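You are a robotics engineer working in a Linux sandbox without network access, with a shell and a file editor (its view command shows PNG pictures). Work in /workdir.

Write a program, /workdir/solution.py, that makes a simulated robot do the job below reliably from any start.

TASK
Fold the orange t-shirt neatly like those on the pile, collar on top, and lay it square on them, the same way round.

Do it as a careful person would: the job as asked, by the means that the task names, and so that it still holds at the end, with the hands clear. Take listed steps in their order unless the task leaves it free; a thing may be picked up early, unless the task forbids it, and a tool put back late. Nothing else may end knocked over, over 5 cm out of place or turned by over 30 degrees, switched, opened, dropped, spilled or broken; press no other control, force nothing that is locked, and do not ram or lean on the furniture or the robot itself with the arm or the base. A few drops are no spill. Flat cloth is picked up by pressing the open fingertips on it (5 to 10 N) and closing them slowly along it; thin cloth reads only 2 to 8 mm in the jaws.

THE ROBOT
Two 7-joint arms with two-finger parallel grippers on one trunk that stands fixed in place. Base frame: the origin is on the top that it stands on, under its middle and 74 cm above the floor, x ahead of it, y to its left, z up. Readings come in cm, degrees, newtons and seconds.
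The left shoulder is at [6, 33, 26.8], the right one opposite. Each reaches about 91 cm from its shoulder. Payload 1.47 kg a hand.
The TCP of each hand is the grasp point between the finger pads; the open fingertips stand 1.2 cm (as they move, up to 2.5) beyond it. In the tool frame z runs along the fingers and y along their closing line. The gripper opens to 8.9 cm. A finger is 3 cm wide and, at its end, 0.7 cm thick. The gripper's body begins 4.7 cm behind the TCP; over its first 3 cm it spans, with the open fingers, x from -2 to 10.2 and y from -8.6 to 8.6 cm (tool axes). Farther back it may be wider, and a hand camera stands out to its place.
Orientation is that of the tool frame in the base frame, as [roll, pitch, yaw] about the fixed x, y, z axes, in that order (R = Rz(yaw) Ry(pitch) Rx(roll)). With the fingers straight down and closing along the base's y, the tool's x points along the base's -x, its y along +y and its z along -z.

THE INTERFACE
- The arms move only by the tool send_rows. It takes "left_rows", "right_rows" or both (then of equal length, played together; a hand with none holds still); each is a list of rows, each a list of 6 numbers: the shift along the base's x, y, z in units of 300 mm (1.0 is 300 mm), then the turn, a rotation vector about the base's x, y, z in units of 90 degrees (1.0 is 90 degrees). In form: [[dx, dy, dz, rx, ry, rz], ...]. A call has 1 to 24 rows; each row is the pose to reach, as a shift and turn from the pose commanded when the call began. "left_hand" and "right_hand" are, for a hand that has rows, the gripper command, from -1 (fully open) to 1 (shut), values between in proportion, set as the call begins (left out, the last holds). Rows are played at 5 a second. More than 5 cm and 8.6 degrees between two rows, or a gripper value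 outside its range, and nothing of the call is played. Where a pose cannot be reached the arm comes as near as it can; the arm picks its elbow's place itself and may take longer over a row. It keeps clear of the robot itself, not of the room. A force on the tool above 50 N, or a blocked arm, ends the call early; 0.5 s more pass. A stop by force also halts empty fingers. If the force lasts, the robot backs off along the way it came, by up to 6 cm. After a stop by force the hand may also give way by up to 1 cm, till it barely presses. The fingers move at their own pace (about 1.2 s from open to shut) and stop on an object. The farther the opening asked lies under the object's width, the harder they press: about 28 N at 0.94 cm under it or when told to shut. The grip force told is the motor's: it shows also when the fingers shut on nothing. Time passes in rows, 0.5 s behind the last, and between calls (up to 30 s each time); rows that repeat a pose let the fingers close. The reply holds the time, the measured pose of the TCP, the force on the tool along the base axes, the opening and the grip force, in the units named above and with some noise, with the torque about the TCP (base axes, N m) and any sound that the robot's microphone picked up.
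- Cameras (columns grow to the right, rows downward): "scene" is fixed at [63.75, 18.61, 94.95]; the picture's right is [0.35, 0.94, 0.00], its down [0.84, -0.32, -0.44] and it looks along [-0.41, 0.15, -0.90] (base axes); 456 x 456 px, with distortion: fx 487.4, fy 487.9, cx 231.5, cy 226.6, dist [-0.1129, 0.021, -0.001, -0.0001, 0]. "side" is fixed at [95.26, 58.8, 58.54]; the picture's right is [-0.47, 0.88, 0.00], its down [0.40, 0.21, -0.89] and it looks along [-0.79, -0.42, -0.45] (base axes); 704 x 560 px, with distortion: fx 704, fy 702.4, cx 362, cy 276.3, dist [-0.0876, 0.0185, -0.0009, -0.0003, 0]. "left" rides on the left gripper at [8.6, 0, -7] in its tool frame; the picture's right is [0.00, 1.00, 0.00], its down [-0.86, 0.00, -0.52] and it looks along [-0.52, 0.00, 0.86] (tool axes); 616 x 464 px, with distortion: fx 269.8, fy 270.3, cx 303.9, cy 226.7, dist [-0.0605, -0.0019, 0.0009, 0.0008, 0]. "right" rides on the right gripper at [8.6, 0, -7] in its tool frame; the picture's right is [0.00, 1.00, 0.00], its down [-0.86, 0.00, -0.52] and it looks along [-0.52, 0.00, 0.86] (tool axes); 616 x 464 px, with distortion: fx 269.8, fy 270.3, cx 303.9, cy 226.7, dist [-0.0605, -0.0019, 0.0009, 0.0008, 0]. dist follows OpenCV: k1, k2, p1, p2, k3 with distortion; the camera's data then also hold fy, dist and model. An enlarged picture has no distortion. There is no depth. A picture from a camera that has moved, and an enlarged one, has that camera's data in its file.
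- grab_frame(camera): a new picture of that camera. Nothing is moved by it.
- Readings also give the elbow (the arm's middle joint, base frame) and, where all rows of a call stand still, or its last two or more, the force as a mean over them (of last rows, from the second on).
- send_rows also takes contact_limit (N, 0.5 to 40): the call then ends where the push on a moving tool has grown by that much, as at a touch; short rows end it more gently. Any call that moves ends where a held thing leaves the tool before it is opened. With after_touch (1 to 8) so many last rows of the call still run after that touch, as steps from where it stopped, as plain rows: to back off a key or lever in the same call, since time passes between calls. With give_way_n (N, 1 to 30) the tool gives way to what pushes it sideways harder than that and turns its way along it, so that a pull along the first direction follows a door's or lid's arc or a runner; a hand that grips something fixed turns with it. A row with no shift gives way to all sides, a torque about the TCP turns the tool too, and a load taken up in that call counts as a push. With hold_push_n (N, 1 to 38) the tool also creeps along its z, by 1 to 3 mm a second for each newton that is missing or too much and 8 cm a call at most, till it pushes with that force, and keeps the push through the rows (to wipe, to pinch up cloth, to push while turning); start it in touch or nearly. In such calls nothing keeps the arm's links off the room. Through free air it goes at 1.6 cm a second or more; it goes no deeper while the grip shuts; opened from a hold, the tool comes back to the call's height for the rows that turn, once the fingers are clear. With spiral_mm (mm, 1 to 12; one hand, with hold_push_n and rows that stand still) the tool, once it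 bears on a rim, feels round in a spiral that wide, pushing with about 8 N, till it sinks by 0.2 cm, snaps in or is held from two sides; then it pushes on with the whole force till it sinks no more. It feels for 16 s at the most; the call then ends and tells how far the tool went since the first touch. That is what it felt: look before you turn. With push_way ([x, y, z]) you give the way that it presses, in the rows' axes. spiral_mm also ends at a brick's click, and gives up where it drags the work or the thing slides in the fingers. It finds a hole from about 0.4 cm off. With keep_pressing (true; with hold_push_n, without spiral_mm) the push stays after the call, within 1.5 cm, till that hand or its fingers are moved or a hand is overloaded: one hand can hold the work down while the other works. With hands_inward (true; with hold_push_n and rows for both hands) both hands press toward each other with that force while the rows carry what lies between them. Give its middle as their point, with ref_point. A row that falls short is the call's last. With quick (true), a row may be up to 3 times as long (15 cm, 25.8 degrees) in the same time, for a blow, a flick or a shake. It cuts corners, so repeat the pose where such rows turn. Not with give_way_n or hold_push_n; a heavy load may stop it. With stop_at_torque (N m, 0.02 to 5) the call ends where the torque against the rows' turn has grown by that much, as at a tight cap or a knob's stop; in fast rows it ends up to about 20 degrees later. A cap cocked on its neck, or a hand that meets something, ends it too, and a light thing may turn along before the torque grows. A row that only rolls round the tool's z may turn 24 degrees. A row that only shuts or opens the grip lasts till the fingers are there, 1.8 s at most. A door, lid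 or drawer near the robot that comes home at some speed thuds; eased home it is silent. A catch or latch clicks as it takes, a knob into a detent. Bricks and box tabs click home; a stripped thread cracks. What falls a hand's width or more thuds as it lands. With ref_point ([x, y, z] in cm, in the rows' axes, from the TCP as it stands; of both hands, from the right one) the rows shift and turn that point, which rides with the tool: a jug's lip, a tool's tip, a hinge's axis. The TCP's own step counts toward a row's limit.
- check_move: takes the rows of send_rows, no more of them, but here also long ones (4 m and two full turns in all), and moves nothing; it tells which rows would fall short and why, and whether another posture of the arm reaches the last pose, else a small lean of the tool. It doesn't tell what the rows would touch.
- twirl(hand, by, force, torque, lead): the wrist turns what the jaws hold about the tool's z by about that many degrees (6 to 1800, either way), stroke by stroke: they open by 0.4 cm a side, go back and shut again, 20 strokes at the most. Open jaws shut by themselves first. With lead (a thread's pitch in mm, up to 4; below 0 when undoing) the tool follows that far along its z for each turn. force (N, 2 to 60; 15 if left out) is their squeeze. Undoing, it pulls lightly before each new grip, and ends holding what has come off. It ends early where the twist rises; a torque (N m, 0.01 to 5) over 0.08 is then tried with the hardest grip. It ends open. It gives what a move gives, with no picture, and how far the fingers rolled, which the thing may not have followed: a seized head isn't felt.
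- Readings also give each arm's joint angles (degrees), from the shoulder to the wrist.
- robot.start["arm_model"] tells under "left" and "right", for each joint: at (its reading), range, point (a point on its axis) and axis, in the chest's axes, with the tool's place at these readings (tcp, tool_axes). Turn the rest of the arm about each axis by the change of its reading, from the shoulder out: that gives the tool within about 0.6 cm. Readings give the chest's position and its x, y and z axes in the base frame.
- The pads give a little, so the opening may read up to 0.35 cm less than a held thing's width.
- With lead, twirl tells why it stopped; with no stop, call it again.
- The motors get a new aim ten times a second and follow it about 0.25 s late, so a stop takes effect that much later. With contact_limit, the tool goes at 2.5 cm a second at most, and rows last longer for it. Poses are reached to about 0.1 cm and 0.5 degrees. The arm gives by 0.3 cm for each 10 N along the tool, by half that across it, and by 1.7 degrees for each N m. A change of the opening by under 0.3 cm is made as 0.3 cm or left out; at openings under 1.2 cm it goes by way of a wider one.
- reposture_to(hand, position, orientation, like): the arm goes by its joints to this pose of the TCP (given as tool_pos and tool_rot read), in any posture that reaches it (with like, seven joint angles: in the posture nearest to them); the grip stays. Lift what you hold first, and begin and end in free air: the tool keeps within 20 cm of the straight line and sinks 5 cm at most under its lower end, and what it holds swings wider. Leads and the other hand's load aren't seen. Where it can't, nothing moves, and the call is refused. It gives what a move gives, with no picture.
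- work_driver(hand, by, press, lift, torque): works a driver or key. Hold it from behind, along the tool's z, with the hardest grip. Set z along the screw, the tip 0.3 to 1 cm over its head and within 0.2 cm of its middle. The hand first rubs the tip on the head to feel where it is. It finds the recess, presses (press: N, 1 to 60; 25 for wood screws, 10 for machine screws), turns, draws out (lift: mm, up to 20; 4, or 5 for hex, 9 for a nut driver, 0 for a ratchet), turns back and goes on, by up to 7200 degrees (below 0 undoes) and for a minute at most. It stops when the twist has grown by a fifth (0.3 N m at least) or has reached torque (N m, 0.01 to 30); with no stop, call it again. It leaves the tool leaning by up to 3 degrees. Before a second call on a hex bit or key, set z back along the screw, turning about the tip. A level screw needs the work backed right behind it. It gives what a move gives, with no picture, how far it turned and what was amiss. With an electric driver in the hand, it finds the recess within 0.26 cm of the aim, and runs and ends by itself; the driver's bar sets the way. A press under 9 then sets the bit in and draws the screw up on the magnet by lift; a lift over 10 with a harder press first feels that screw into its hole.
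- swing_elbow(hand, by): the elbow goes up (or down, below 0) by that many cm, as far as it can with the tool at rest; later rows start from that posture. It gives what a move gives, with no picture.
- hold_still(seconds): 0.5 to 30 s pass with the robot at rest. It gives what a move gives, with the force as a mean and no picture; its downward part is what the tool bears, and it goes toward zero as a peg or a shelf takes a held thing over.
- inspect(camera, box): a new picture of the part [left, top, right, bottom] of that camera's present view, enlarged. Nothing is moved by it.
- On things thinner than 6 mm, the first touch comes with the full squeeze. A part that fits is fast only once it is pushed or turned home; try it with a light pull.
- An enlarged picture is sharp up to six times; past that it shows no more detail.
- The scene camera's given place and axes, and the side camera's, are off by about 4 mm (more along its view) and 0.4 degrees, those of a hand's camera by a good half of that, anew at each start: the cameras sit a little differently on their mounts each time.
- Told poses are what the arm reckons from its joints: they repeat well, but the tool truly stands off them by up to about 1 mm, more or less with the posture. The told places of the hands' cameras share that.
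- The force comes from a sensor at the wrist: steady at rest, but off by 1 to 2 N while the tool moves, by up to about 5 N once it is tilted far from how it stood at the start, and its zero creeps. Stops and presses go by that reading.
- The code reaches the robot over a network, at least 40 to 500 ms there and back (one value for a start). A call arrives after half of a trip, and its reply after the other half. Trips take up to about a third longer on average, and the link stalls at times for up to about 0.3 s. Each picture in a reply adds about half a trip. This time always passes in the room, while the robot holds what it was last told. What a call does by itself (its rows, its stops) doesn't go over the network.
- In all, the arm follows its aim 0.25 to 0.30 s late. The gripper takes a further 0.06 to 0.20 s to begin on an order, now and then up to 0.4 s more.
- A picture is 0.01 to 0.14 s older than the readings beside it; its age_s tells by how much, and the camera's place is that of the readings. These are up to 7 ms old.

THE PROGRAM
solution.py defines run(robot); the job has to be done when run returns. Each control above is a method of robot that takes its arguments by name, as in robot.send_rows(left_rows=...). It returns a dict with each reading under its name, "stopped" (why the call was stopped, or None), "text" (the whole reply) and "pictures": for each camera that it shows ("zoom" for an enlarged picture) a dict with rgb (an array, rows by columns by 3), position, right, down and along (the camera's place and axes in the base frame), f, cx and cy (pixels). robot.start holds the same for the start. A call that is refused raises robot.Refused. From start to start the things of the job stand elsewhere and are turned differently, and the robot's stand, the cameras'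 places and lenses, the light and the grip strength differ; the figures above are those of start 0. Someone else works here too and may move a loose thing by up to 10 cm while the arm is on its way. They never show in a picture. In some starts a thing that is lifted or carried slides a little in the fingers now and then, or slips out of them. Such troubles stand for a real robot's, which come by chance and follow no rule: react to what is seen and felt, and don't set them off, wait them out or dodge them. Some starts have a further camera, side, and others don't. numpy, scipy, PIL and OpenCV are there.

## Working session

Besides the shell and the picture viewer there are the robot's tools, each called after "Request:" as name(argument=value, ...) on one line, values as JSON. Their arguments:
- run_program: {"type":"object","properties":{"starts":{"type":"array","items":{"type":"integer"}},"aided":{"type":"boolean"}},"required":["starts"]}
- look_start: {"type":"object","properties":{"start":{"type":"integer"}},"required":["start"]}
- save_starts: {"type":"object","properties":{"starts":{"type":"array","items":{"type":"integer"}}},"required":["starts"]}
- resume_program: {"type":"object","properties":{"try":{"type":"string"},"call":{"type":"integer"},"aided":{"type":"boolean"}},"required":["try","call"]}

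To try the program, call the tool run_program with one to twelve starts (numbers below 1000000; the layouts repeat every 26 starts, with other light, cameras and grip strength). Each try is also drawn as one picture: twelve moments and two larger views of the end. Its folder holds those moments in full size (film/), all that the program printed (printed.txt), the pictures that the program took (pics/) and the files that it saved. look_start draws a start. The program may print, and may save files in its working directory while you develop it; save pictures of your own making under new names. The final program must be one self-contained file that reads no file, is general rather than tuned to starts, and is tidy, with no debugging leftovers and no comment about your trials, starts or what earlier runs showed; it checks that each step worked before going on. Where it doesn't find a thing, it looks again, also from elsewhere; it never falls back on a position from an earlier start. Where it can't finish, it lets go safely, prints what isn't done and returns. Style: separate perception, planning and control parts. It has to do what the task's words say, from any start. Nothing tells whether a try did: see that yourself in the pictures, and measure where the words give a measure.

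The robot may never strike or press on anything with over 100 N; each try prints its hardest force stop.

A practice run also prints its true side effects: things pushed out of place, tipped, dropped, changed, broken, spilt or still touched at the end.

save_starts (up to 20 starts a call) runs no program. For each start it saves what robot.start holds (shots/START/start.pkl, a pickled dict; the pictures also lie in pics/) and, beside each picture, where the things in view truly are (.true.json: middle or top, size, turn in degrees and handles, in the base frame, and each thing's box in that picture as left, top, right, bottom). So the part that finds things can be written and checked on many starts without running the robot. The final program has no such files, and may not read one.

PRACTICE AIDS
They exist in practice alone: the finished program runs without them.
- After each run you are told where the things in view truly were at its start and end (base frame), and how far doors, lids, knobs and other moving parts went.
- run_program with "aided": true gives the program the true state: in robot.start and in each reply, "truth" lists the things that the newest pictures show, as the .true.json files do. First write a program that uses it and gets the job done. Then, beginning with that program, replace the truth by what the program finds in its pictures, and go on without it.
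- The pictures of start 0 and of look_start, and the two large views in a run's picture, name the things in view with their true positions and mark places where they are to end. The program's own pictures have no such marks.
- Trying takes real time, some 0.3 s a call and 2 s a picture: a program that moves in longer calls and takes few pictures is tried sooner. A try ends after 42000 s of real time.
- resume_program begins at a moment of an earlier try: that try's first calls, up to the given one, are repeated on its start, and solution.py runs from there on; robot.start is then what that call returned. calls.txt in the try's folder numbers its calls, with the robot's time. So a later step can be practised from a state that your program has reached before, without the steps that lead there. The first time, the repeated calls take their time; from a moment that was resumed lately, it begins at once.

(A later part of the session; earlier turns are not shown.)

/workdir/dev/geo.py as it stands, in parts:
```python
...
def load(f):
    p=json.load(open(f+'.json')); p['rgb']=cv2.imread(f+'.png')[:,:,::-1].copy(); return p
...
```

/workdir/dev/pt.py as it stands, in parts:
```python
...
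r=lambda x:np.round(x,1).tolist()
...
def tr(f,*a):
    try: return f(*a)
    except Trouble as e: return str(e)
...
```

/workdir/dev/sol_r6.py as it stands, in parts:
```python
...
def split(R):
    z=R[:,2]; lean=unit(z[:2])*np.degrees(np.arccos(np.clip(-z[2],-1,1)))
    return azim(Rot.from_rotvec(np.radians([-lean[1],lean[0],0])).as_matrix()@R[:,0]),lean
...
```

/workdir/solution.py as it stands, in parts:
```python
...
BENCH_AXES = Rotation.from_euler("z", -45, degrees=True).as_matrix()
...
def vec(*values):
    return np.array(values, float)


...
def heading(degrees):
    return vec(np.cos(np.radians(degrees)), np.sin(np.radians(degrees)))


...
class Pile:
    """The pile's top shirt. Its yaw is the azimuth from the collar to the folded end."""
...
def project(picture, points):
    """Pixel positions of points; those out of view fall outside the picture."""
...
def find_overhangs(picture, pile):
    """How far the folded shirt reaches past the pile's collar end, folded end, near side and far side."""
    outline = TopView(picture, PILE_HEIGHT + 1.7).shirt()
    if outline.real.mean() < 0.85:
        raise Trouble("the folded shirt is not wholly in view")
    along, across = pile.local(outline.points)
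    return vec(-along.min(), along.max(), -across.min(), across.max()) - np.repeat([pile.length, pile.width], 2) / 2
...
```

```bash
cd /workdir && sed -n 330,640p solution.py
```

```text
            raise Trouble("the strip is not wholly in view")
        axis = yaw
        yaw += np.degrees(np.mean([np.polyfit(along[body & half], across[body & half], 1)[0] for half in halves]))
    station = np.mean([along[half].min() for half in halves]) + distance
    sides = [across[half & (np.abs(along - station) < 3)] for half in halves]
    if min(map(len, sides)) < 5:
        raise Trouble("an edge of the strip is hidden")
    front, back = map(np.median, sides)
    return CrossFold(heading(axis) * station + heading(axis + 90) * (front + back) / 2, yaw, back - front)


def find_overhangs(picture, pile):
    """How far the folded shirt reaches past the pile's collar end, folded end, near side and far side."""
    outline = TopView(picture, PILE_HEIGHT + 1.7).shirt()
    if outline.real.mean() < 0.85:
        raise Trouble("the folded shirt is not wholly in view")
    along, across = pile.local(outline.points)
    return vec(-along.min(), along.max(), -across.min(), across.max()) - np.repeat([pile.length, pile.width], 2) / 2
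# ------------------------------------------------------------------------------------------------ planning
#
# A hand's pose is [u, v, z, yaw, lean toward u, lean toward v]. The place is that of the TCP and the yaw the
# azimuth of the tool's x, both with the fingers down. The lean then tips the fingers that way by so many degrees,
# about the pinched cloth.

DOWN = vec(0, 0, -1)
CAMERA_OFFSET = vec(8.6, 0, -7)
HAND_LENGTH, WRIST_OFFSET, WRIST_REACH = 24.7, 7.6, 62.0
FINGER_WIDTH, PINCH_DEPTH = 3.0, 1.0
TIGHTEST_ARC = 25.0
PINCH_ZONE = vec((9, 47), (24, 50))  # the far corners of the patch where the hem and the cross fold are pinched


def fingertip_reach(opening):
    """How far the fingertips stand beyond the TCP."""
    return 2.54 - 5.5 * (1 - np.sqrt(1 - ((opening - 1.7) / 11) ** 2))


def tilt(lean):
    return Rotation.from_rotvec([lean[1], -lean[0], 0], degrees=True).as_matrix()


def orientation(yaw, lean):
    x = at(heading(yaw), 0)
    return tilt(lean) @ np.stack([x, np.cross(DOWN, x), DOWN], 1)


@dataclass(frozen=True)
class Arm:
    """What one arm can reach, and the poses that suit it."""
    shoulder: np.ndarray

    def bearing(self, point):
        return azimuth(point[:2] - self.shoulder[:2])

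    def pose(self, point, z, yaw, lean=(0, 0)):
        """A pose whose yaw is counted within half a turn of the arm's bearing, as its last joint needs."""
        bearing = self.bearing(point)
        return np.r_[point[:2], z, bearing + wrap(yaw - bearing), lean]

    def pose_of(self, position, axes):
        """The pose that gives the tool this position and these axes."""
        lean = unit(axes[:2, 2]) * np.degrees(np.arccos(np.clip(-axes[2, 2], -1, 1)))
        upright = tilt(-lean) @ axes[:, 0]
        place = position + PINCH_DEPTH * (axes[:, 2] - DOWN)
        return self.pose(place, place[2], azimuth(upright), lean)

    def grip_yaw(self, grip):
        """Of the two yaws that raise this ridge, the one with the camera away from the arm."""
        bearing = self.bearing(grip.point)
        return bearing + (grip.ridge - bearing + 90) % 180 - 90

    def view(self, point, z, yaw, lean=17):
        """The pose that holds the camera at height z over the point, looking nearly straight down."""
        axes = orientation(yaw, lean * heading(yaw))
        return self.pose_of(at(point, z) - axes @ CAMERA_OFFSET, axes)

    def touching(self, point, z, yaw, opening, lean=0):
        """The pose in which the open fingertips, leaning toward the camera's side, stand at height z."""
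        axes = orientation(yaw, lean * heading(yaw))
        tips = at(point, z + FINGER_WIDTH / 2 * abs(axes[2, 0]))
        return self.pose_of(tips - fingertip_reach(opening) * axes[:, 2], axes)

    def needed_lean(self, pose):
        """The least further lean away from the shoulder that brings the pose within reach."""
        outward = heading(self.bearing(pose))

        def reaches(degrees):
            fingers = orientation(pose[3], pose[4:] + degrees * outward)[:, 2]
            flange = pose[:3] + PINCH_DEPTH * DOWN - (HAND_LENGTH + PINCH_DEPTH) * fingers - self.shoulder
            axial = flange @ fingers
            return np.hypot(axial, np.linalg.norm(flange - axial * fingers) - WRIST_OFFSET) <= WRIST_REACH

        low, high = 0.0, 0.0 if reaches(0) else 75.0
        while high - low > 0.3:
            middle = (low + high) / 2
            low, high = (low, middle) if reaches(middle) else (middle, high)
        return high * outward

    def tipped(self, pose, lean):
        """The pose with a further lean, turned about the pinched cloth."""
        axes = tilt(lean) @ self.frame(pose)[1]
        return self.pose_of(pose[:3] - PINCH_DEPTH * (axes[:, 2] - DOWN), axes)

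    def frame(self, pose):
        """The tool's position and axes for a pose."""
        axes = orientation(pose[3], pose[4:] + self.needed_lean(pose))
        return pose[:3] - PINCH_DEPTH * (axes[:, 2] - DOWN), axes


def shifted(pose, u=0.0, v=0.0, z=0.0):
    return pose + vec(u, v, z, 0, 0, 0)


def pushed(pile, distance, turn):
    """The pile after a push of that distance across it, along an arc that turns it by `turn`."""
    chord = distance * np.sinc(turn / 360) * heading(pile.yaw + 90 + turn / 2)
    return replace(pile, centre=pile.centre + chord, yaw=pile.yaw + turn)


def well_placed(pile, right_arm, slack=0.0):
    """Whether the pile is clear of the pinches, yet the right hand gets along it without leaning far."""
    ends = (-pile.length / 2, pile.length + PILE_HEIGHT + 1, 50), (pile.length / 2 - 2, PILE_HEIGHT + 4.5, 34)
    reached = all(np.linalg.norm(right_arm.needed_lean(right_arm.pose(pile.point(along, -pile.width / 4), z, 90)))
                  <= limit + 3 * slack for along, z, limit in ends)
    return reached and pile.local(PINCH_ZONE)[1].max() < slack - pile.width / 2


def plan_fetch(pile, right_arm):
    """The smallest push, as distance and turn, after which the pile is well placed."""
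    pushes = [(distance, turn) for distance in range(-25, 17) for turn in range(-15, 31, 3)
              if abs(np.radians(turn)) * TIGHTEST_ARC <= abs(distance)]
    for distance, turn in sorted(pushes, key=lambda push: abs(push[0]) + 0.08 * abs(push[1])):
        if well_placed(pushed(pile, distance, turn), right_arm):
            return distance, turn
    raise Trouble("the pile lies out of reach")


def plan_return(pile, home):
    """The push that takes the pile back toward where it was; the pile turns a third farther than the fingers."""
    turn = 0.75 * wrap(home.yaw - pile.yaw)
    distance = (home.centre - pile.centre) @ heading(pile.yaw + 90 + turn / 2)
    limit = np.degrees(abs(distance) / TIGHTEST_ARC)
    return distance, float(np.clip(turn, -limit, limit))


# ------------------------------------------------------------------------------------------------- control

OPEN = 8.9
ONE_LAYER, TWO_LAYERS, FOUR_LAYERS = 0.12, 0.28, 0.52  # the least that a ridge of so much cloth reads in the jaws
GIVE = 0.03  # cm by which the arm yields to a newton
MOST_ROWS, ROW_TURN = 24, 22.0


class Hands:
    """Moves both hands through poses in bench axes and keeps the newest readings."""

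    def __init__(self, robot):
        self.robot = robot
        self.readings = dict(robot.start)
        chest = np.asarray(robot.start["chest position"])
        self.arms = {hand: Arm(BENCH_AXES.T @ (chest + robot.start["arm_model"][hand]["point"][1])) for hand in HANDS}
        self.aim = {hand: self.measured(hand) for hand in HANDS}

    def measured(self, hand):
        axes = Rotation.from_euler("xyz", self.readings[hand + "_tool_rot"], degrees=True).as_matrix()
        return self.arms[hand].pose_of(BENCH_AXES.T @ self.readings[hand + "_tool_pos"], BENCH_AXES.T @ axes)

    def force(self, hand):
        return BENCH_AXES.T @ self.readings[hand + "_contact_force"]

    def opening(self, hand):
        return self.readings[hand + "_grip_width"]

    def look(self, camera):
        reply = self.robot.grab_frame(camera=camera)
        self.readings.update(reply)
        return reply["pictures"][camera]

    def move(self, *legs, openings=None, **options):
        """Play legs in turn. A leg is (poses by hand, cm a row), or a number of rows at rest."""
        openings = openings or {}
        hands = [hand for hand in HANDS
                 if hand in openings or any(hand in leg[0] for leg in legs if not isinstance(leg, int))]
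        holding = [hand for hand in HANDS if self.holds(hand) and hand not in openings]
        grips = {hand + "_hand": float(1 - 2 * width / OPEN) for hand, width in openings.items()}
        rows = self._rows(hands, legs)
        while rows:
            steps = self._steps(hands, rows)
            count = len(steps[hands[0] + "_rows"])
            stop = self._send(**steps, **grips, **(options or {"quick": True}))
            misses = [max(np.linalg.norm((self.measured(hand) - row[hand])[:3]) for hand in hands)
                      for row in rows[:count]]
            if stop or misses[-1] > 2.5:
                self.aim.update({hand: self.measured(hand) for hand in hands})
                if "left the tool" not in stop:
                    raise Stopped(f"a move ended early ({stop or 'out of reach'})")
                count = int(np.argmin(misses)) + 1
            else:
                self.aim.update(rows[count - 1])
            if not all(map(self.holds, holding)):
                raise Trouble("the shirt slipped from the fingers")
            rows = rows[count:]

    def _steps(self, hands, rows):
        """As many of the rows as one call takes, in that call's terms."""
        starts = {hand: self.arms[hand].frame(self.aim[hand]) for hand in hands}
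        steps = {hand: [self._step(starts[hand], self.arms[hand].frame(row[hand])) for row in rows[:MOST_ROWS]]
                 for hand in hands}
        turns = np.max([np.linalg.norm(np.array(steps[hand])[:, 3:], axis=1) for hand in hands], 0)
        count = int(np.argmax(np.r_[turns, 2] > 1.7))
        return {hand + "_rows": [step.tolist() for step in steps[hand][:count]] for hand in hands}

    def _rows(self, hands, legs):
        rows = [{hand: self.aim[hand] for hand in hands}]
        for leg in legs:
            last = rows[-1]
            if isinstance(leg, int):
                rows += [last] * leg
                continue
            change = {hand: leg[0].get(hand, last[hand]) - last[hand] for hand in hands}
            count = max(max(np.linalg.norm(d[:3]) / leg[1], np.linalg.norm(d[3:]) / ROW_TURN) for d in change.values())
            count = max(1, int(np.ceil(count - 0.05)))
            for k in range(1, count + 1):
                rows += self._halved(rows[-1], {hand: last[hand] + change[hand] * k / count for hand in hands})
        return rows[1:]

    def _halved(self, before, after):
        """The row `after`, preceded by more where leaning for reach would turn a hand too fast."""
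        turns = [self._step(self.arms[hand].frame(before[hand]), self.arms[hand].frame(after[hand]))[3:]
                 for hand in after]
        apart = max(np.linalg.norm(after[hand] - before[hand]) for hand in after)
        if max(map(np.linalg.norm, turns)) * 90 < 25 or apart < 0.1:
            return [after]
        middle = {hand: (before[hand] + after[hand]) / 2 for hand in after}
        return self._halved(before, middle) + self._halved(middle, after)

    @staticmethod
    def _step(start, end):
        turn = Rotation.from_matrix(end[1] @ start[1].T).as_rotvec(degrees=True)
        return np.r_[BENCH_AXES @ (end[0] - start[0]) / 30, BENCH_AXES @ turn / 90]

    def _send(self, **arguments):
        """One call; tells why it stopped, if it did."""
        try:
            reply = self.robot.send_rows(**arguments)
        except self.robot.Refused as refusal:
            return f"refused: {refusal}"
        self.readings.update(reply)
        return reply["stopped"] or ""

    def raised(self, hands, by):
        return {hand: shifted(self.aim[hand], z=by) for hand in hands}

    def feel(self, poses):
        """Move slowly to the poses; tells whether something was in the way."""
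        try:
            self.move((poses, 1), contact_limit=10)
        except Stopped:
            return True
        return False

    def press(self, poses, opening, newtons, approach=()):
        """Set the open fingertips down on cloth; in these poses they just touch it."""
        def above(gap):
            return {hand: shifted(pose, z=gap) for hand, pose in poses.items()}

        unloaded = {hand: self.force(hand)[2] for hand in poses}
        self.move(*approach, (above(7), 12), (above(1.5), 6), (above(-GIVE * newtons), 2),
                  openings=dict.fromkeys(poses, opening))
        before = dict.fromkeys(poses, -np.inf)
        for _ in range(10):
            pushes = {hand: self.force(hand)[2] - unloaded[hand] for hand in poses}
            missing = {hand: newtons - push for hand, push in pushes.items() if not -4 < newtons - push < 2.5}
            if not missing:
                return
            yielding = {hand: lack > 0 and pushes[hand] < max(1, before[hand] + 1) for hand, lack in missing.items()}
            self.move(({hand: shifted(self.aim[hand], z=-0.45 if yielding[hand] else -1.2 * GIVE * lack)
                        for hand, lack in missing.items()}, 2))
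            before = pushes
        raise Trouble("the fingertips found nothing firm to press on")

    def pinch(self, hand, pose, opening):
        """Raise a ridge of single cloth, easing upward as the closing fingers grow longer."""
        self.press({hand: pose}, opening, 6.5)
        rises = [0.3 * (fingertip_reach(max(1.7, opening - 1.5 * k)) - fingertip_reach(opening))
                 for k in range(1, int(opening / 1.5) + 3)]
        self.move(*[(self.raised([hand], rise), 2) for rise in rises], (self.raised([hand], 3), 3), openings={hand: 0})

    def pinch_layers(self, poses, approach=(), newtons=8.0):
        """Raise a tall ridge of all the layers, under a steady push."""
        self.press(poses, OPEN, newtons, approach)
        self.move(3, openings=dict.fromkeys(poses, 0), hold_push_n=newtons, push_way=DOWN.tolist())
        self.aim.update({hand: shifted(self.measured(hand), z=-GIVE * newtons) for hand in poses})
        self.move((self.raised(poses, 3), 3), openings=dict.fromkeys(poses, 0))

    def holds(self, hand):
        return ONE_LAYER < self.opening(hand) < 1.5

    def release(self, hands, *then, opening=5.0):
        """Open the hands and draw them back along their fingers."""
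        back = {hand: shifted(self.aim[hand], *-8 * self.arms[hand].frame(self.aim[hand])[1][:, 2]) for hand in hands}
        self.move(3, (back, 8), *then, openings=dict.fromkeys(hands, opening))


# ------------------------------------------------------------------------------------------------- the job

PARKED = vec(41, 0)
TOLERANCE = 2.5
PUSH_HEIGHT = 0.35

# Where the shirt is gripped, and how far apart such grips are when the cloth between them is straight.
```

```bash
cd /workdir && sed -n 640,915p solution.py; cat dev/fin.py; cat dev/pt.py; ls runs | tail -20
```

```text
# Where the shirt is gripped, and how far apart such grips are when the cloth between them is straight.
HEM_INSET, SHOULDER_OUTSET, STRIP_INSET = 10.6, 7.0, 5.7
SLEEVE_TO_SLEEVE, SLEEVE_TO_HEM, SHOULDER_TO_HEM = 60.0, 56.2, 62.3

# The right hand takes the strip leaning as it must over the pile, so that it does not twist the cloth on the way.
# Its pinch is thus unlike the left hand's, which the trims make up for.
STRIP_LEAN, STRIP_STRETCH, LAYING_PITCH = 42.0, 1.6, 22.0
PINCH_YAW_TRIM, LAYING_YAW_TRIM, LAYING_SIDE_TRIM = -0.6, 2.0, -0.45


class Job:
    def __init__(self, robot):
        self.hands = Hands(robot)
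        self.left, self.right = (self.hands.arms[hand] for hand in HANDS)
        self.pile = self.home = None
        self.undone = ["the shirt is not folded on the pile"]

    def do(self):
        heap = self.fetch_pile()
        sleeve_yaw = self.take_sleeves(heap)
        hem_yaw = self.spread_hem(sleeve_yaw)
        self.spread_shoulder(hem_yaw, sleeve_yaw)
        self.tuck_sides()
        self.lay_on_pile(self.take_strip())
        self.return_pile(self.check_result())

    def let_go(self):
        """Lower what is held over the bench, open both hands and lift them clear."""
        hands = self.hands
        holding = {hand: hands.aim[hand] for hand in HANDS if hands.holds(hand)}
        with suppress(Trouble):
            if holding:
                back = min(0, 20 - max(pose[0] for pose in holding.values()))
                hands.move(({hand: shifted(pose, back, 0, min(0, 14 - pose[2])) for hand, pose in holding.items()}, 4))
        with suppress(Trouble):
            hands.release(HANDS)
            hands.move(({hand: shifted(pose, z=max(0, 28 - pose[2])) for hand, pose in hands.aim.items()}, 8))

    # Looking and gripping

    def find(self, hand, finder, views):
        """Apply a finder to the hand's picture, looking again from the other views while it fails."""
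        for view in views:
            with suppress(Trouble):
                return finder(self.hands.look(hand))
            self.hands.move(({hand: view}, 10))
        return finder(self.hands.look(hand))

    def find_nearby(self, hand, finder):
        """The same, with other views a little beside and above the present one."""
        aim = self.hands.aim[hand]
        return self.find(hand, finder, [shifted(aim, 3, -3, 4), shifted(aim, 2, 3, -3)])

    def survey(self, finder, v):
        """Apply a finder to a view from high above the bench, then to views from around that place along it."""
        self.hands.move(({"left": self.left.view(vec(11, 60), 58, 8), "right": self.right.pose(PARKED, 36, 100)}, 12))
        return self.find("left", finder, [self.left.view(vec(u, v + offset), 55, 8)
                                          for u, offset in ((20, 0), (21, 8), (19, -5))])

    def pinch(self, hand, grip, opening, thickness=0.2):
        """Pinch the shirt; tells whether the hand holds it."""
        arm = self.hands.arms[hand]
        yaw = arm.grip_yaw(grip)
        height = self.pile.under_fingers(grip.point, yaw, opening) + thickness
        self.hands.pinch(hand, arm.touching(grip.point, height, yaw, opening), opening)
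        return self.hands.holds(hand)

    def take(self, hand, finder, least=0.0):
        """Find a grip and pinch it, if possible `least` thick; tells the yaw that points its ridge along the bench."""
        view = self.hands.aim[hand]
        for opening, wanted in ((5, least), (6, least), (7, 0)):
            grip = self.find_nearby(hand, finder)
            if self.pinch(hand, grip, opening) and self.hands.opening(hand) >= wanted:
                return 90 + wrap(self.hands.aim[hand][3] - grip.ridge)
            self.hands.release([hand], ({hand: view}, 10))
        raise Trouble("the cloth could not be pinched")

    # The pile

    def push_pile(self, distance, turn):
        """Push one of the pile's long sides with the left hand's open fingers, if they get down beside it."""
        hands, side, pile = self.hands, -np.sign(distance), self.pile
        along = float(np.clip(300 * np.radians(turn) / distance, -9.5, 9.5))

        def beside(moved, gap, z):
            point = moved.point(along, side * (moved.width / 2 + FINGER_WIDTH / 2 + gap))
            return {"left": self.left.touching(point, z, moved.yaw + 90, OPEN, 16 if side < 0 else 0)}

        hands.move((beside(pile, 2.1, 14), 12), (beside(pile, 2.1, PILE_HEIGHT + 1), 5), openings={"left": OPEN})
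        if hands.feel(beside(pile, 2.1, PUSH_HEIGHT)):
            hands.move((beside(pile, 2.1, 14), 8))
            return
        arc = [pushed(pile, distance * share, turn * share) for share in (0, 0.25, 0.5, 0.75, 1)]
        self.pile = arc[-1]
        hands.move(*[(beside(moved, 0, PUSH_HEIGHT), 2.2) for moved in arc],
                   (beside(self.pile, 2.1, PUSH_HEIGHT), 3), (beside(self.pile, 2.1, 14), 8))

    def fetch_pile(self):
        """Slide the pile to where both hands reach it, with the heap's sleeve out of its way; tells the heap."""
        self.pile = self.home = self.survey(find_pile, 70)
        heap = self.survey(find_heap, 30)
        for _ in range(4):
            if well_placed(self.pile, self.right, slack=1.7):
                return heap
            push = plan_fetch(self.pile, self.right)
            if pushed(self.pile, *push).clearance(heap.tip) < 1.5:
                heap = self.lay_sleeve_aside(heap)
            self.push_pile(*push)
            self.pile = self.survey(lambda picture: track_pile(picture, self.pile), 62)
        raise Trouble("the pile could not be brought within reach")

    def return_pile(self, overhangs):
        """Slide the pile back to where it was, following it by the shirt that covers it with these overhangs."""
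        for _ in range(4):
            distance, turn = plan_return(self.pile, self.home)
            if abs(distance) < 2.5:
                return
            self.push_pile(distance, turn)
            collar, fold, near, far = self.overhangs() - overhangs
            self.pile = replace(self.pile, centre=self.pile.point((fold - collar) / 2, (far - near) / 2))
        raise Trouble("the pile does not slide back")

    def overhangs(self):
        self.hands.move(({"left": self.left.view(self.pile.centre, 50, self.pile.yaw + 90, 14),
                          "right": self.right.pose(PARKED, 36, 100)}, 12))
        return self.find_nearby("left", lambda picture: find_overhangs(picture, self.pile))

    def check_result(self):
        overhangs = self.overhangs()
        worst = np.abs(overhangs).max()
        self.undone = [f"the shirt is {worst:.1f} cm off an edge of the pile"] if worst > TOLERANCE else []
        return overhangs

    # Spreading and folding

    def take_loose_sleeve(self, heap):
        """Pinch the heap's loose sleeve with the left hand, after a second look from close by; tells the heap."""
        def finder(picture):
            return find_loose_sleeve(picture, heap.side)

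        for opening in (6, 6, 7, 7):
            sighted = self.survey(finder, 30)
            self.hands.move(({"left": self.left.pose(sighted.point, 25, sighted.ridge)}, 12))
            grip = self.find_nearby("left", finder)
            if np.linalg.norm(grip.point - sighted.point) < 2.5 and self.pinch("left", grip, opening, 0.45):
                return replace(heap, middle=heap.middle + grip.point + SLEEVE_INSET * heading(grip.ridge) - heap.tip)
            self.hands.release(["left"])
        raise Trouble("the sleeve could not be pinched")

    def lay_sleeve_aside(self, heap):
        """Draw the loose sleeve out toward the bench's front edge and leave it there."""
        heap = self.take_loose_sleeve(heap)
        place = heap.middle + 23 * heading(-7)
        self.hands.move(({"left": self.left.pose(place, 6, -10)}, 3), ({"left": self.left.pose(place, 3.5, -10)}, 3))
        self.hands.release(["left"], (self.hands.raised(["left"], 18), 10))
        return Heap(heap.middle, place + SLEEVE_INSET * heading(-10), -40)

    def take_sleeves(self, heap):
        """Lift one sleeve with the left hand, then take the other, which trails, with the right."""
        hands, middle = self.hands, self.take_loose_sleeve(heap).middle
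        aloft = vec(min(middle[0] + 15, 26), middle[1] + 23)
        hands.move((hands.raised(["left"], 17), 7), ({"left": self.left.pose(aloft, 52, 70)}, 7),
                   ({"right": self.right.view(middle + vec(2, -4), 42, 100)}, 12))
        return self.take("right", find_trailing_sleeve)

    def spread_hem(self, sleeve_yaw):
        """Hang the shirt from its sleeves, lay it down hem first, and move the left hand to the hem."""
        hands = self.hands

        def both(back, z):
            near = vec(32, 21) - back * heading(15)
            return {"left": self.left.pose(near + SLEEVE_TO_SLEEVE * heading(105), z, 105),
                    "right": self.right.pose(near, z, sleeve_yaw + 15, (min(0, 12 - back), 0))}

        hands.move((hands.raised(["right"], 20), 7), (both(0, 60), 7), 4, (both(4, 55), 4), (both(26, 36), 5),
                   (both(29, 14), 5))
        hands.release(["left"], ({"left": self.left.view(vec(24, 38), 40, 0)}, 12), opening=6.0)
        return self.take("left", lambda picture: find_hem(picture, HEM_INSET), least=TWO_LAYERS)

    def spread_shoulder(self, hem_yaw, sleeve_yaw):
        """Hang the shirt from hem and sleeve, lay it down, and move the right hand to the shoulder."""
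        hands, cuff = self.hands, vec(35, 15)

        def both(u, z, slack=0.0):
            return {"left": self.left.pose(vec(u, cuff[1] + SLEEVE_TO_HEM - slack), z + 3, hem_yaw),
                    "right": self.right.pose(vec(u, cuff[1]), z, sleeve_yaw + 85, (min(0, u - 18) * 1.3, 0))}

        clear = {"left": shifted(hands.aim["left"], -3, 6, 17),
                 "right": self.right.pose(vec(8, 13), 30, sleeve_yaw + 25)}
        hands.move((clear, 7), (both(12, 58, slack=3.2), 7), (both(12, 58), 2), 4, (both(5, 40), 6),
                   (both(9, 27), 4.5), (both(cuff[0], 4), 4))
        hands.release(["right"], ({"right": self.right.view(vec(17, 22), 38, 100)}, 12))
        self.take("right", lambda picture: find_shoulder(picture, SHOULDER_OUTSET, cuff))

    def tuck_sides(self):
        """Hang the shirt from one side fold; lower it backward, then forward, so that both sides lie under."""
        hands, reversal = self.hands, self.pile.width + 1.25
        rise = 0.45 * self.pile.surface(vec(15, 70))

        def both(u, z, taper=0.0, slack=0.0):
            lean, shoulder = min(0, u - 26) * 1.3, vec(u, 9.5)
            hem = shoulder + vec(-taper, SHOULDER_TO_HEM - slack)
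            return {"left": self.left.pose(hem, max(z + rise, self.pile.under_fingers(hem, 90, 4.5) + 3.2), 90),
                    "right": self.right.pose(shoulder + vec(lean / 60, 0), z, 90, (lean, 0))}

        hands.move((both(22, 22, slack=2.3), 6), (both(26, 56.5), 7), 5, (both(24, reversal + 19.5), 4),
                   (both(4.5, reversal), 4))
        hands.move((both(19.5, reversal - 15, taper=0.5), 4), (both(reversal + 2, 3.3, taper=1.0), 3.5))
        hands.release(HANDS, ({"left": self.left.view(vec(20, 54), 50, 90),
                               "right": self.right.view(vec(20, 27), 48, 90)}, 12), opening=4.5)

    def take_strip(self):
        """Pinch all layers of the strip near both ends of its cross fold; tells that fold."""
        hands = self.hands
        fold = self.find_nearby("right", lambda picture: find_cross_fold(picture, self.pile.length + 0.2))
        if abs(fold.width - self.pile.width) > 6:
            raise Trouble("the sides are not tucked under")
        yaw, reach = fold.yaw + 90 + PINCH_YAW_TRIM, fold.width / 2 - STRIP_INSET

        def touching(hand, across, lean):
            point = fold.middle + (across + lean / 25) * heading(yaw)
            return hands.arms[hand].touching(point, self.pile.under_fingers(point, yaw, OPEN) + 0.45, yaw, OPEN, lean)

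        poses = {"left": touching("left", reach, 0), "right": touching("right", -reach, STRIP_LEAN)}
        approach = [({"left": shifted(poses["left"], 0, 8, 22), "right": shifted(poses["right"], 0, -8, 22)}, 12)]
        for least in (FOUR_LAYERS, 0.85 * FOUR_LAYERS, TWO_LAYERS):
            hands.pinch_layers(poses, approach)
            poses, approach = {hand: pose for hand, pose in poses.items() if hands.opening(hand) < least}, ()
            if not poses:
                return fold
            hands.move(3, openings=dict.fromkeys(poses, OPEN))
        raise Trouble("the strip could not be pinched")

    def lay_on_pile(self, fold):
        """Lift the strip till it hangs double, and lower it onto the pile collar first."""
        hands, along = self.hands, heading(fold.yaw)
        left, right = (hands.aim[hand][:2] for hand in HANDS)
        middle, span = (left + right) / 2, np.linalg.norm(left - right) + STRIP_STRETCH
        shift = (middle - fold.middle) @ left_of(along) + LAYING_SIDE_TRIM

        def both(point, z, yaw):
            across = heading(yaw + 90)
            return {"left": self.left.pose(point + across * span / 2, z, yaw + 90),
                    "right": self.right.pose(point - across * span / 2, z, yaw + 90, STRIP_LEAN * across)}

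        def over(station, height, pitch=0.0):
            poses = both(self.pile.point(station, shift), PILE_HEIGHT + height, self.pile.yaw + LAYING_YAW_TRIM)
            return {hand: hands.arms[hand].tipped(poses[hand], -pitch * heading(self.pile.yaw)) for hand in HANDS}

        drop = self.pile.length + 0.2 - OPEN / 2 + fingertip_reach(0)
        start, end = -self.pile.length / 2 - 0.6, self.pile.length / 2 - 2.4
        high, turn = PILE_HEIGHT + drop + 2.5, self.pile.yaw - fold.yaw
        hands.move((both(middle - 4 * along, 15, fold.yaw), 4), (both(middle - 6 * along, 30, fold.yaw), 4),
                   (both(middle - 5 * along, high, fold.yaw), 4), 2)
        hands.move((both(vec(17, 47), high, fold.yaw + 0.25 * turn), 4),
                   (both(self.pile.point(start + 11, -4), high, fold.yaw + 0.75 * turn), 5),
                   (over(start, drop + 2.5), 3.5), 3)
        with suppress(Trouble):
            self.pile = track_pile(hands.look("left"), self.pile)
        hands.move((over(start, drop + 2.5), 3), (over(start + 1, drop - 1), 2.5),
                   (over(start + drop - 19.5, 19, LAYING_PITCH / 3), 3.5), (over(end - 5, 8, LAYING_PITCH), 3.5),
                   (over(end, 4.5, LAYING_PITCH), 2.5))
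        hands.release(HANDS, ({"right": shifted(hands.aim["right"], 0, -25, 22)}, 12), opening=4.0)


def run(robot):
    job = Job(robot)
    try:
        job.do()
    except Trouble as trouble:
        job.let_go()
        job.undone.append(str(trouble))
    if job.home and np.linalg.norm(job.pile.centre - job.home.centre) > 5:
        job.undone.append("the pile is not back in its place")
    print("Not done: " + "; ".join(job.undone) if job.undone else "The shirt lies folded on the pile.")
# ortho view of the last left picture in the pile's own frame, with the true pile outline: fin.py round [index] starts...
import sys,re; sys.path.insert(0,'dev')
from pt import *
def view(d,idx,S=10,z=5.6):
    f=sorted(glob.glob(f'{d}/pics/*_left.png'))[idx]; p=geo.load(f[:-4]); L=[l for l in open(d+'/log.txt') if 'look left' in l]
    l=L[idx if idx<0 else idx-1]; m=re.search(r'top \[([-\d.]+),([-\d.]+)\] (-?\d+)',l)
    if m: P=Pile(vec(float(m[1]),float(m[2])),float(m[3]),27.3,35.2)
    else:
        m=re.findall(r'PILE \[([-\d.]+), ?([-\d.]+)\] (-?[\d.]+)',open(d+'/log.txt').read())[-1]; P=Pile(vec(float(m[0]),float(m[1])),float(m[2]),27.3,35.2)
    a,c=np.meshgrid(np.arange(-25,25,1/S),np.arange(-21,21,1/S),indexing='ij')
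    pts=P.centre+a[...,None]*heading(P.yaw)+c[...,None]*heading(P.yaw+90)
    col,row=project(p,np.concatenate([pts,np.full(a.shape+(1,),z)],-1)); im=cv2.remap(p['rgb'],col,row,cv2.INTER_CUBIC)
    im=np.clip(im.astype(float)*215/np.percentile(im[...,0],97),0,255).astype(np.uint8)[:,:,::-1].copy()
    for g,cl in((0,(255,80,0)),(2.5,(0,0,255))): cv2.rectangle(im,(int((21-13.65-g)*S),int((25-17.6-g)*S)),(int((21+13.65+g)*S),int((25+17.6+g)*S)),cl,1)
    m=re.search(r'own (\[\[.*\]\]) neck (\[[^\]]*\])',l)
    if m:
        for q in eval(m[1])+[eval(m[2])]:
            x,y=P.local(np.array(q)); cv2.circle(im,(int((y+21)*S),int((x+25)*S)),4,(0,255,0),1)
    cv2.putText(im,d[5:],(4,14),0,.5,(0,0,0),1); return im
if __name__=='__main__':
    idx=int(sys.argv[2]); ds=[f'runs/{sys.argv[1]}_start{k}' for k in sys.argv[3:]] or sorted(glob.glob(f'runs/{sys.argv[1]}_*'))
    I=[]
    for d in ds:
        try: I.append(view(d,idx))
        except Exception as e: print(d,e)
    n=4 if len(I) in(4,7,8) else 3
    while len(I)%n: I.append(I[0]*0)
    cv2.imwrite('out/a.png',np.vstack([np.hstack(I[i:i+n]) for i in range(0,len(I),n)]))
import sys,glob,json,re,time,numpy as np,cv2
sys.path.insert(0,'dev'); import geo
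exec(open('src/a_head.py').read()+open('src/b_perception.py').read())
r=lambda x:np.round(x,1).tolist()
def truth(k):
    T={}
    for f in glob.glob(f'shots/{k%26}/pics/*.true.json'):
        for t in json.load(open(f))['things']: T['o' if 'orange' in t['name'] else 'top' if t['centre'][2]>2 else 'low']=t
    return T
def pic(d,cam,i): return geo.load(sorted(glob.glob(f'{d}/pics/*_{cam}.png'))[i][:-4])
def tr(f,*a):
    try: return f(*a)
    except Trouble as e: return str(e)
if __name__=='__main__':
  for d in sorted(glob.glob('runs/00[47]_*')):
    k=int(d.split('start')[1]); T=truth(k); p=pic(d,'left',1); print(d); t0=time.time()
    P=tr(find_pile,p); t0=time.time()-t0
    if isinstance(P,str) or 'top' not in T: print('  pile',P)
    else:
        c=(BENCH_AXES.T@T['top']['centre'])[:2]; a=T['top']['yaw']-45; Q=Pile(c,a,28.6,37.2); print('  pile fold-mid err',r(Q.local(P.point(P.length/2,0))-vec(18.6,0)),'yaw',r(P.yaw-a),'size',r([P.width,P.length]),'t %.2f'%t0)
    A=(BENCH_AXES.T@T['o']['own_corners'][2])[:2]; C=(BENCH_AXES.T@T['o']['centre'])[:2]; rot=azimuth(A-C)-azimuth([13.6,-6.2]); pA=A+heading(rot)*-2.6+heading(rot+90)*-.9
    g=tr(find_loose_sleeve,p); print('  A',g if isinstance(g,str) else (r([(g[1].point-pA)@heading(rot),(g[1].point-pA)@heading(rot+90)]),r(g[1].ridge-rot),r(g[0]-C)))
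    if '007' in d:
        L=open(d+'/log.txt').read(); pr=re.findall(r'\] press.*\n +l \[([^\]]*)\].*\n +r \[([^\]]*)\]',L)
        g=tr(find_trailing_sleeve,pic(d,'right',2)); print('  B',g if isinstance(g,str) else (r(g.point),r(g.ridge)),pr[1][1])
        g=tr(find_hem,pic(d,'left',2),9.6); print('  H',g if isinstance(g,str) else (r(g.point),r(g.ridge)),pr[2][0])
        if k!=5:
            g=tr(find_shoulder,pic(d,'right',3),7.7); print('  S',g if isinstance(g,str) else (r(g.point),r(g.ridge)),pr[3][1])
            g=tr(find_strip,pic(d,'right',4)); print('  strip',g if isinstance(g,str) else (r(g.yaw),r(g.collar),r(g.length),[tr(lambda y:r(g.width(y)),y) for y in(8,20,36)]))
021_start12
021_start2
022_start10
022_start12
022_start14
022_start16
022_start17
022_start18
022_start2
022_start22
022_start23
022_start3
023_start112
023_start1323
023_start193
023_start2602
023_start301
023_start539
023_start7825
023_start827
```

Request:
run_program(starts=[1042,3133,6254,8320,9370,11445])

```text
start 1042: the program ran to its end; ended at 121 s after 53 calls; force stops 0; side effects: none; picture: runs/024_start1042/film.png
truly, at the start (base frame, cm): orange t-shirt middle [18.7, 0.2, 2.8], its own corners (two of the hem, then the upper outer ends) [[28.4, 1.4, 0.1], [19.4, 8.7, 1.8], [33.6, -0.5, 0.1], [7.4, -10.4, 0.1]], the middle of its top edge [12.1, 14.8, 1.3], 18% lying open; folded t-shirt middle [40.6, 32.0, 2.9], turned 42.0 degrees; folded t-shirt middle [40.3, 34.0, 0.9], turned 40.0 degrees
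truly, at the end (base frame, cm): orange t-shirt middle [40.2, 30.5, 5.5], its own corners (two of the hem, then the upper outer ends) [[25.9, 35.6, 5.0], [35.1, 45.4, 6.0], [35.1, 34.0, 5.1], [37.5, 39.9, 6.6]], the middle of its top edge [28.1, 42.8, 4.1], 26% lying open; folded t-shirt middle [39.8, 32.1, 2.9], turned 45.0 degrees; folded t-shirt middle [39.1, 33.9, 0.9], turned 42.0 degrees
The shirt lies folded on the pile.

start 3133: the program ran to its end; ended at 130 s after 62 calls; force stops 0; side effects: none; picture: runs/024_start3133/film.png
truly, at the start (base frame, cm): orange t-shirt middle [32.2, 28.9, 2.8], its own corners (two of the hem, then the upper outer ends) [[41.9, 30.5, 0.1], [32.6, 37.4, 1.8], [47.2, 28.7, 0.1], [21.3, 17.9, 0.1]], the middle of its top edge [25.2, 43.3, 1.3], 18% lying open; folded t-shirt middle [55.8, 53.5, 2.9], turned 59.0 degrees; folded t-shirt middle [54.7, 54.5, 0.9], turned 56.0 degrees
truly, at the end (base frame, cm): orange t-shirt middle [57.3, 52.9, 5.5], its own corners (two of the hem, then the upper outer ends) [[42.5, 54.1, 4.6], [47.2, 66.2, 4.4], [53.9, 61.9, 6.2], [48.3, 58.3, 6.2]], the middle of its top edge [42.8, 62.0, 4.1], 27% lying open; folded t-shirt middle [55.9, 53.5, 2.9], turned 61.0 degrees; folded t-shirt middle [54.8, 54.5, 0.9], turned 59.0 degrees
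The shirt lies folded on the pile.

start 6254: the program ran to its end; ended at 125 s after 52 calls; force stops 0; side effects: none; picture: runs/024_start6254/film.png
truly, at the start (base frame, cm): orange t-shirt middle [30.1, 23.5, 2.8], its own corners (two of the hem, then the upper outer ends) [[39.5, 20.8, 0.1], [34.0, 31.1, 1.8], [43.5, 17.0, 0.1], [15.5, 18.1, 0.1]], the middle of its top edge [29.7, 39.5, 1.3], 18% lying open; folded t-shirt middle [60.2, 54.7, 2.9], turned 46.0 degrees; folded t-shirt middle [59.5, 56.4, 0.9], turned 43.0 degrees
truly, at the end (base frame, cm): orange t-shirt middle [60.8, 53.4, 5.5], its own corners (two of the hem, then the upper outer ends) [[49.5, 58.6, 4.8], [53.3, 66.7, 4.4], [53.9, 56.5, 5.4], [53.7, 62.4, 5.5]], the middle of its top edge [47.5, 64.9, 4.1], 27% lying open; folded t-shirt middle [60.0, 54.4, 2.9], turned 50.0 degrees
The shirt lies folded on the pile.

start 8320: the program ran to its end; ended at 112 s after 52 calls; force stops 0; side effects: none; picture: runs/024_start8320/film.png
truly, at the start (base frame, cm): orange t-shirt middle [34.5, 21.6, 2.8], its own corners (two of the hem, then the upper outer ends) [[44.0, 19.1, 0.1], [38.3, 29.2, 1.8], [48.1, 15.4, 0.1], [20.0, 16.0, 0.1]], the middle of its top edge [33.9, 37.6, 1.3], 18% lying open; folded t-shirt middle [63.3, 52.5, 2.9], turned 47.0 degrees; folded t-shirt middle [62.5, 54.2, 0.9], turned 44.0 degrees
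truly, at the end (base frame, cm): orange t-shirt middle [63.9, 51.3, 5.3], its own corners (two of the hem, then the upper outer ends) [[43.7, 52.4, 4.0], [56.3, 64.6, 4.8], [57.7, 56.6, 4.4], [60.8, 60.7, 5.4]], the middle of its top edge [48.8, 61.9, 4.1], 28% lying open; folded t-shirt middle [63.2, 52.2, 2.9], turned 50.0 degrees; folded t-shirt middle [61.7, 53.1, 0.9], turned 48.0 degrees
The shirt lies folded on the pile.

start 9370: the program ran to its end; ended at 140 s after 53 calls; force stops 0; side effects: none; picture: runs/024_start9370/film.png
truly, at the start (base frame, cm): orange t-shirt middle [40.8, 18.2, 2.8], its own corners (two of the hem, then the upper outer ends) [[50.2, 15.6, 0.1], [44.6, 25.8, 1.8], [54.2, 11.8, 0.1], [26.2, 12.8, 0.1]], the middle of its top edge [40.3, 34.2, 1.3], 18% lying open; folded t-shirt middle [58.6, 56.9, 2.9], turned 66.0 degrees; folded t-shirt middle [58.0, 58.3, 0.9], turned 63.0 degrees
truly, at the end (base frame, cm): orange t-shirt middle [60.5, 55.4, 5.4], its own corners (two of the hem, then the upper outer ends) [[46.3, 56.1, 5.3], [51.3, 69.5, 4.4], [56.3, 63.3, 5.2], [51.2, 59.5, 5.8]], the middle of its top edge [45.7, 63.6, 4.8], 28% lying open; folded t-shirt middle [59.3, 55.8, 2.9], turned 63.0 degrees; folded t-shirt middle [58.0, 56.2, 0.9], turned 62.0 degrees
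The shirt lies folded on the pile.

start 11445: the program ran to its end; ended at 114 s after 52 calls; force stops 0; side effects: none; picture: runs/024_start11445/film.png
truly, at the start (base frame, cm): orange t-shirt middle [34.0, 15.5, 2.8], its own corners (two of the hem, then the upper outer ends) [[43.0, 11.5, 0.1], [39.0, 22.4, 1.8], [46.4, 7.2, 0.1], [18.8, 12.3, 0.1]], the middle of its top edge [36.0, 31.4, 1.3], 18% lying open; folded t-shirt middle [57.4, 43.3, 2.9], turned 53.0 degrees; folded t-shirt middle [56.1, 44.2, 0.9], turned 50.0 degrees
truly, at the end (base frame, cm): orange t-shirt middle [58.7, 41.4, 5.4], its own corners (two of the hem, then the upper outer ends) [[45.7, 44.9, 5.7], [50.6, 54.0, 4.4], [53.2, 48.7, 4.6], [50.8, 49.0, 6.1]], the middle of its top edge [44.1, 51.2, 4.1], 27% lying open; folded t-shirt middle [58.1, 42.6, 2.9], turned 53.0 degrees; folded t-shirt middle [56.4, 43.2, 0.9], turned 52.0 degrees
The shirt lies folded on the pile.
```

```bash
cd /workdir && ls runs/024_start1042 runs/024_start1042/pics runs/024_start1042/film && cat runs/024_start1042/printed.txt && md5sum solution.py
cat > dev/fin2.py <<'EOF'
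# ortho view of the last left picture in the pile's true end frame: fin2.py round start:x,y,turn ...
import sys; sys.path.insert(0,'dev')
from pt import *
def view(d,x,y,t,S=10,z=5.6,idx=-1):
    f=sorted(glob.glob(f'{d}/pics/*_left.png'))[idx]; p=geo.load(f[:-4])
    P=Pile((BENCH_AXES.T@vec(x,y,0))[:2],t-45,27.3,35.2)
    a,c=np.meshgrid(np.arange(-25,25,1/S),np.arange(-21,21,1/S),indexing='ij')
    pts=P.centre+a[...,None]*heading(P.yaw)+c[...,None]*heading(P.yaw+90)
    col,row=project(p,np.concatenate([pts,np.full(a.shape+(1,),z)],-1)); im=cv2.remap(p['rgb'],col,row,cv2.INTER_CUBIC)
    im=np.clip(im.astype(float)*215/np.percentile(im[...,0],97),0,255).astype(np.uint8)[:,:,::-1].copy()
    for g,cl in((0,(255,80,0)),(2.5,(0,0,255))): cv2.rectangle(im,(int((21-13.65-g)*S),int((25-17.6-g)*S)),(int((21+13.65+g)*S),int((25+17.6+g)*S)),cl,1)
    print(d,'overhangs collar,fold,near,far',tr(lambda:r(find_overhangs(p,P))))
    cv2.putText(im,d[5:],(4,14),0,.5,(0,0,0),1); return im
I=[]
for a in sys.argv[2:]:
    k,v=a.split(':'); I.append(view(f'runs/{sys.argv[1]}_start{k}',*map(float,v.split(','))))
n=4 if len(I) in(4,7,8) else 3
while len(I)%n: I.append(I[0]*0)
cv2.imwrite('out/a.png',np.vstack([np.hstack(I[i:i+n]) for i in range(0,len(I),n)]))
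EOF
python3 dev/fin2.py 024 1042:39.8,32.1,45 3133:55.9,53.5,61 6254:60.0,54.4,50 8320:63.2,52.2,50 9370:59.3,55.8,63 11445:58.1,42.6,53
```

```text
runs/024_start1042:
calls.txt
film
film.png
pics
printed.txt
solution.py

runs/024_start1042/film:
00_0s.png
01_12s.png
02_19s.png
03_36s.png
04_49s.png
05_62s.png
06_68s.png
07_79s.png
08_91s.png
09_107s.png
10_114s.png
11_121s.png

runs/024_start1042/pics:
000_left.json
000_left.png
000_right.json
000_right.png
000_scene.json
000_scene.png
000_side.json
000_side.png
003_left.json
003_left.png
005_left.json
005_left.png
012_left.json
012_left.png
014_left.json
014_left.png
017_left.json
017_left.png
022_right.json
022_right.png
030_left.json
030_left.png
040_right.json
040_right.png
049_right.json
049_right.png
059_left.json
059_left.png
064_left.json
064_left.png
071_left.json
071_left.png
The shirt lies folded on the pile.
79c5d7adc795f794f1200cedc9a48c2c  solution.py
runs/024_start1042 overhangs collar,fold,near,far [-0.9, 0.5, 0.7, 0.0]
runs/024_start3133 overhangs collar,fold,near,far [-0.5, 0.5, 1.1, 0.1]
runs/024_start6254 overhangs collar,fold,near,far [0.3, 0.3, 1.0, 0.1]
runs/024_start8320 overhangs collar,fold,near,far [0.6, 0.0, 2.2, 0.2]
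runs/024_start9370 overhangs collar,fold,near,far [0.2, 0.1, 1.0, 0.7]
runs/024_start11445 overhangs collar,fold,near,far [0.0, 0.4, 2.0, -0.0]
```

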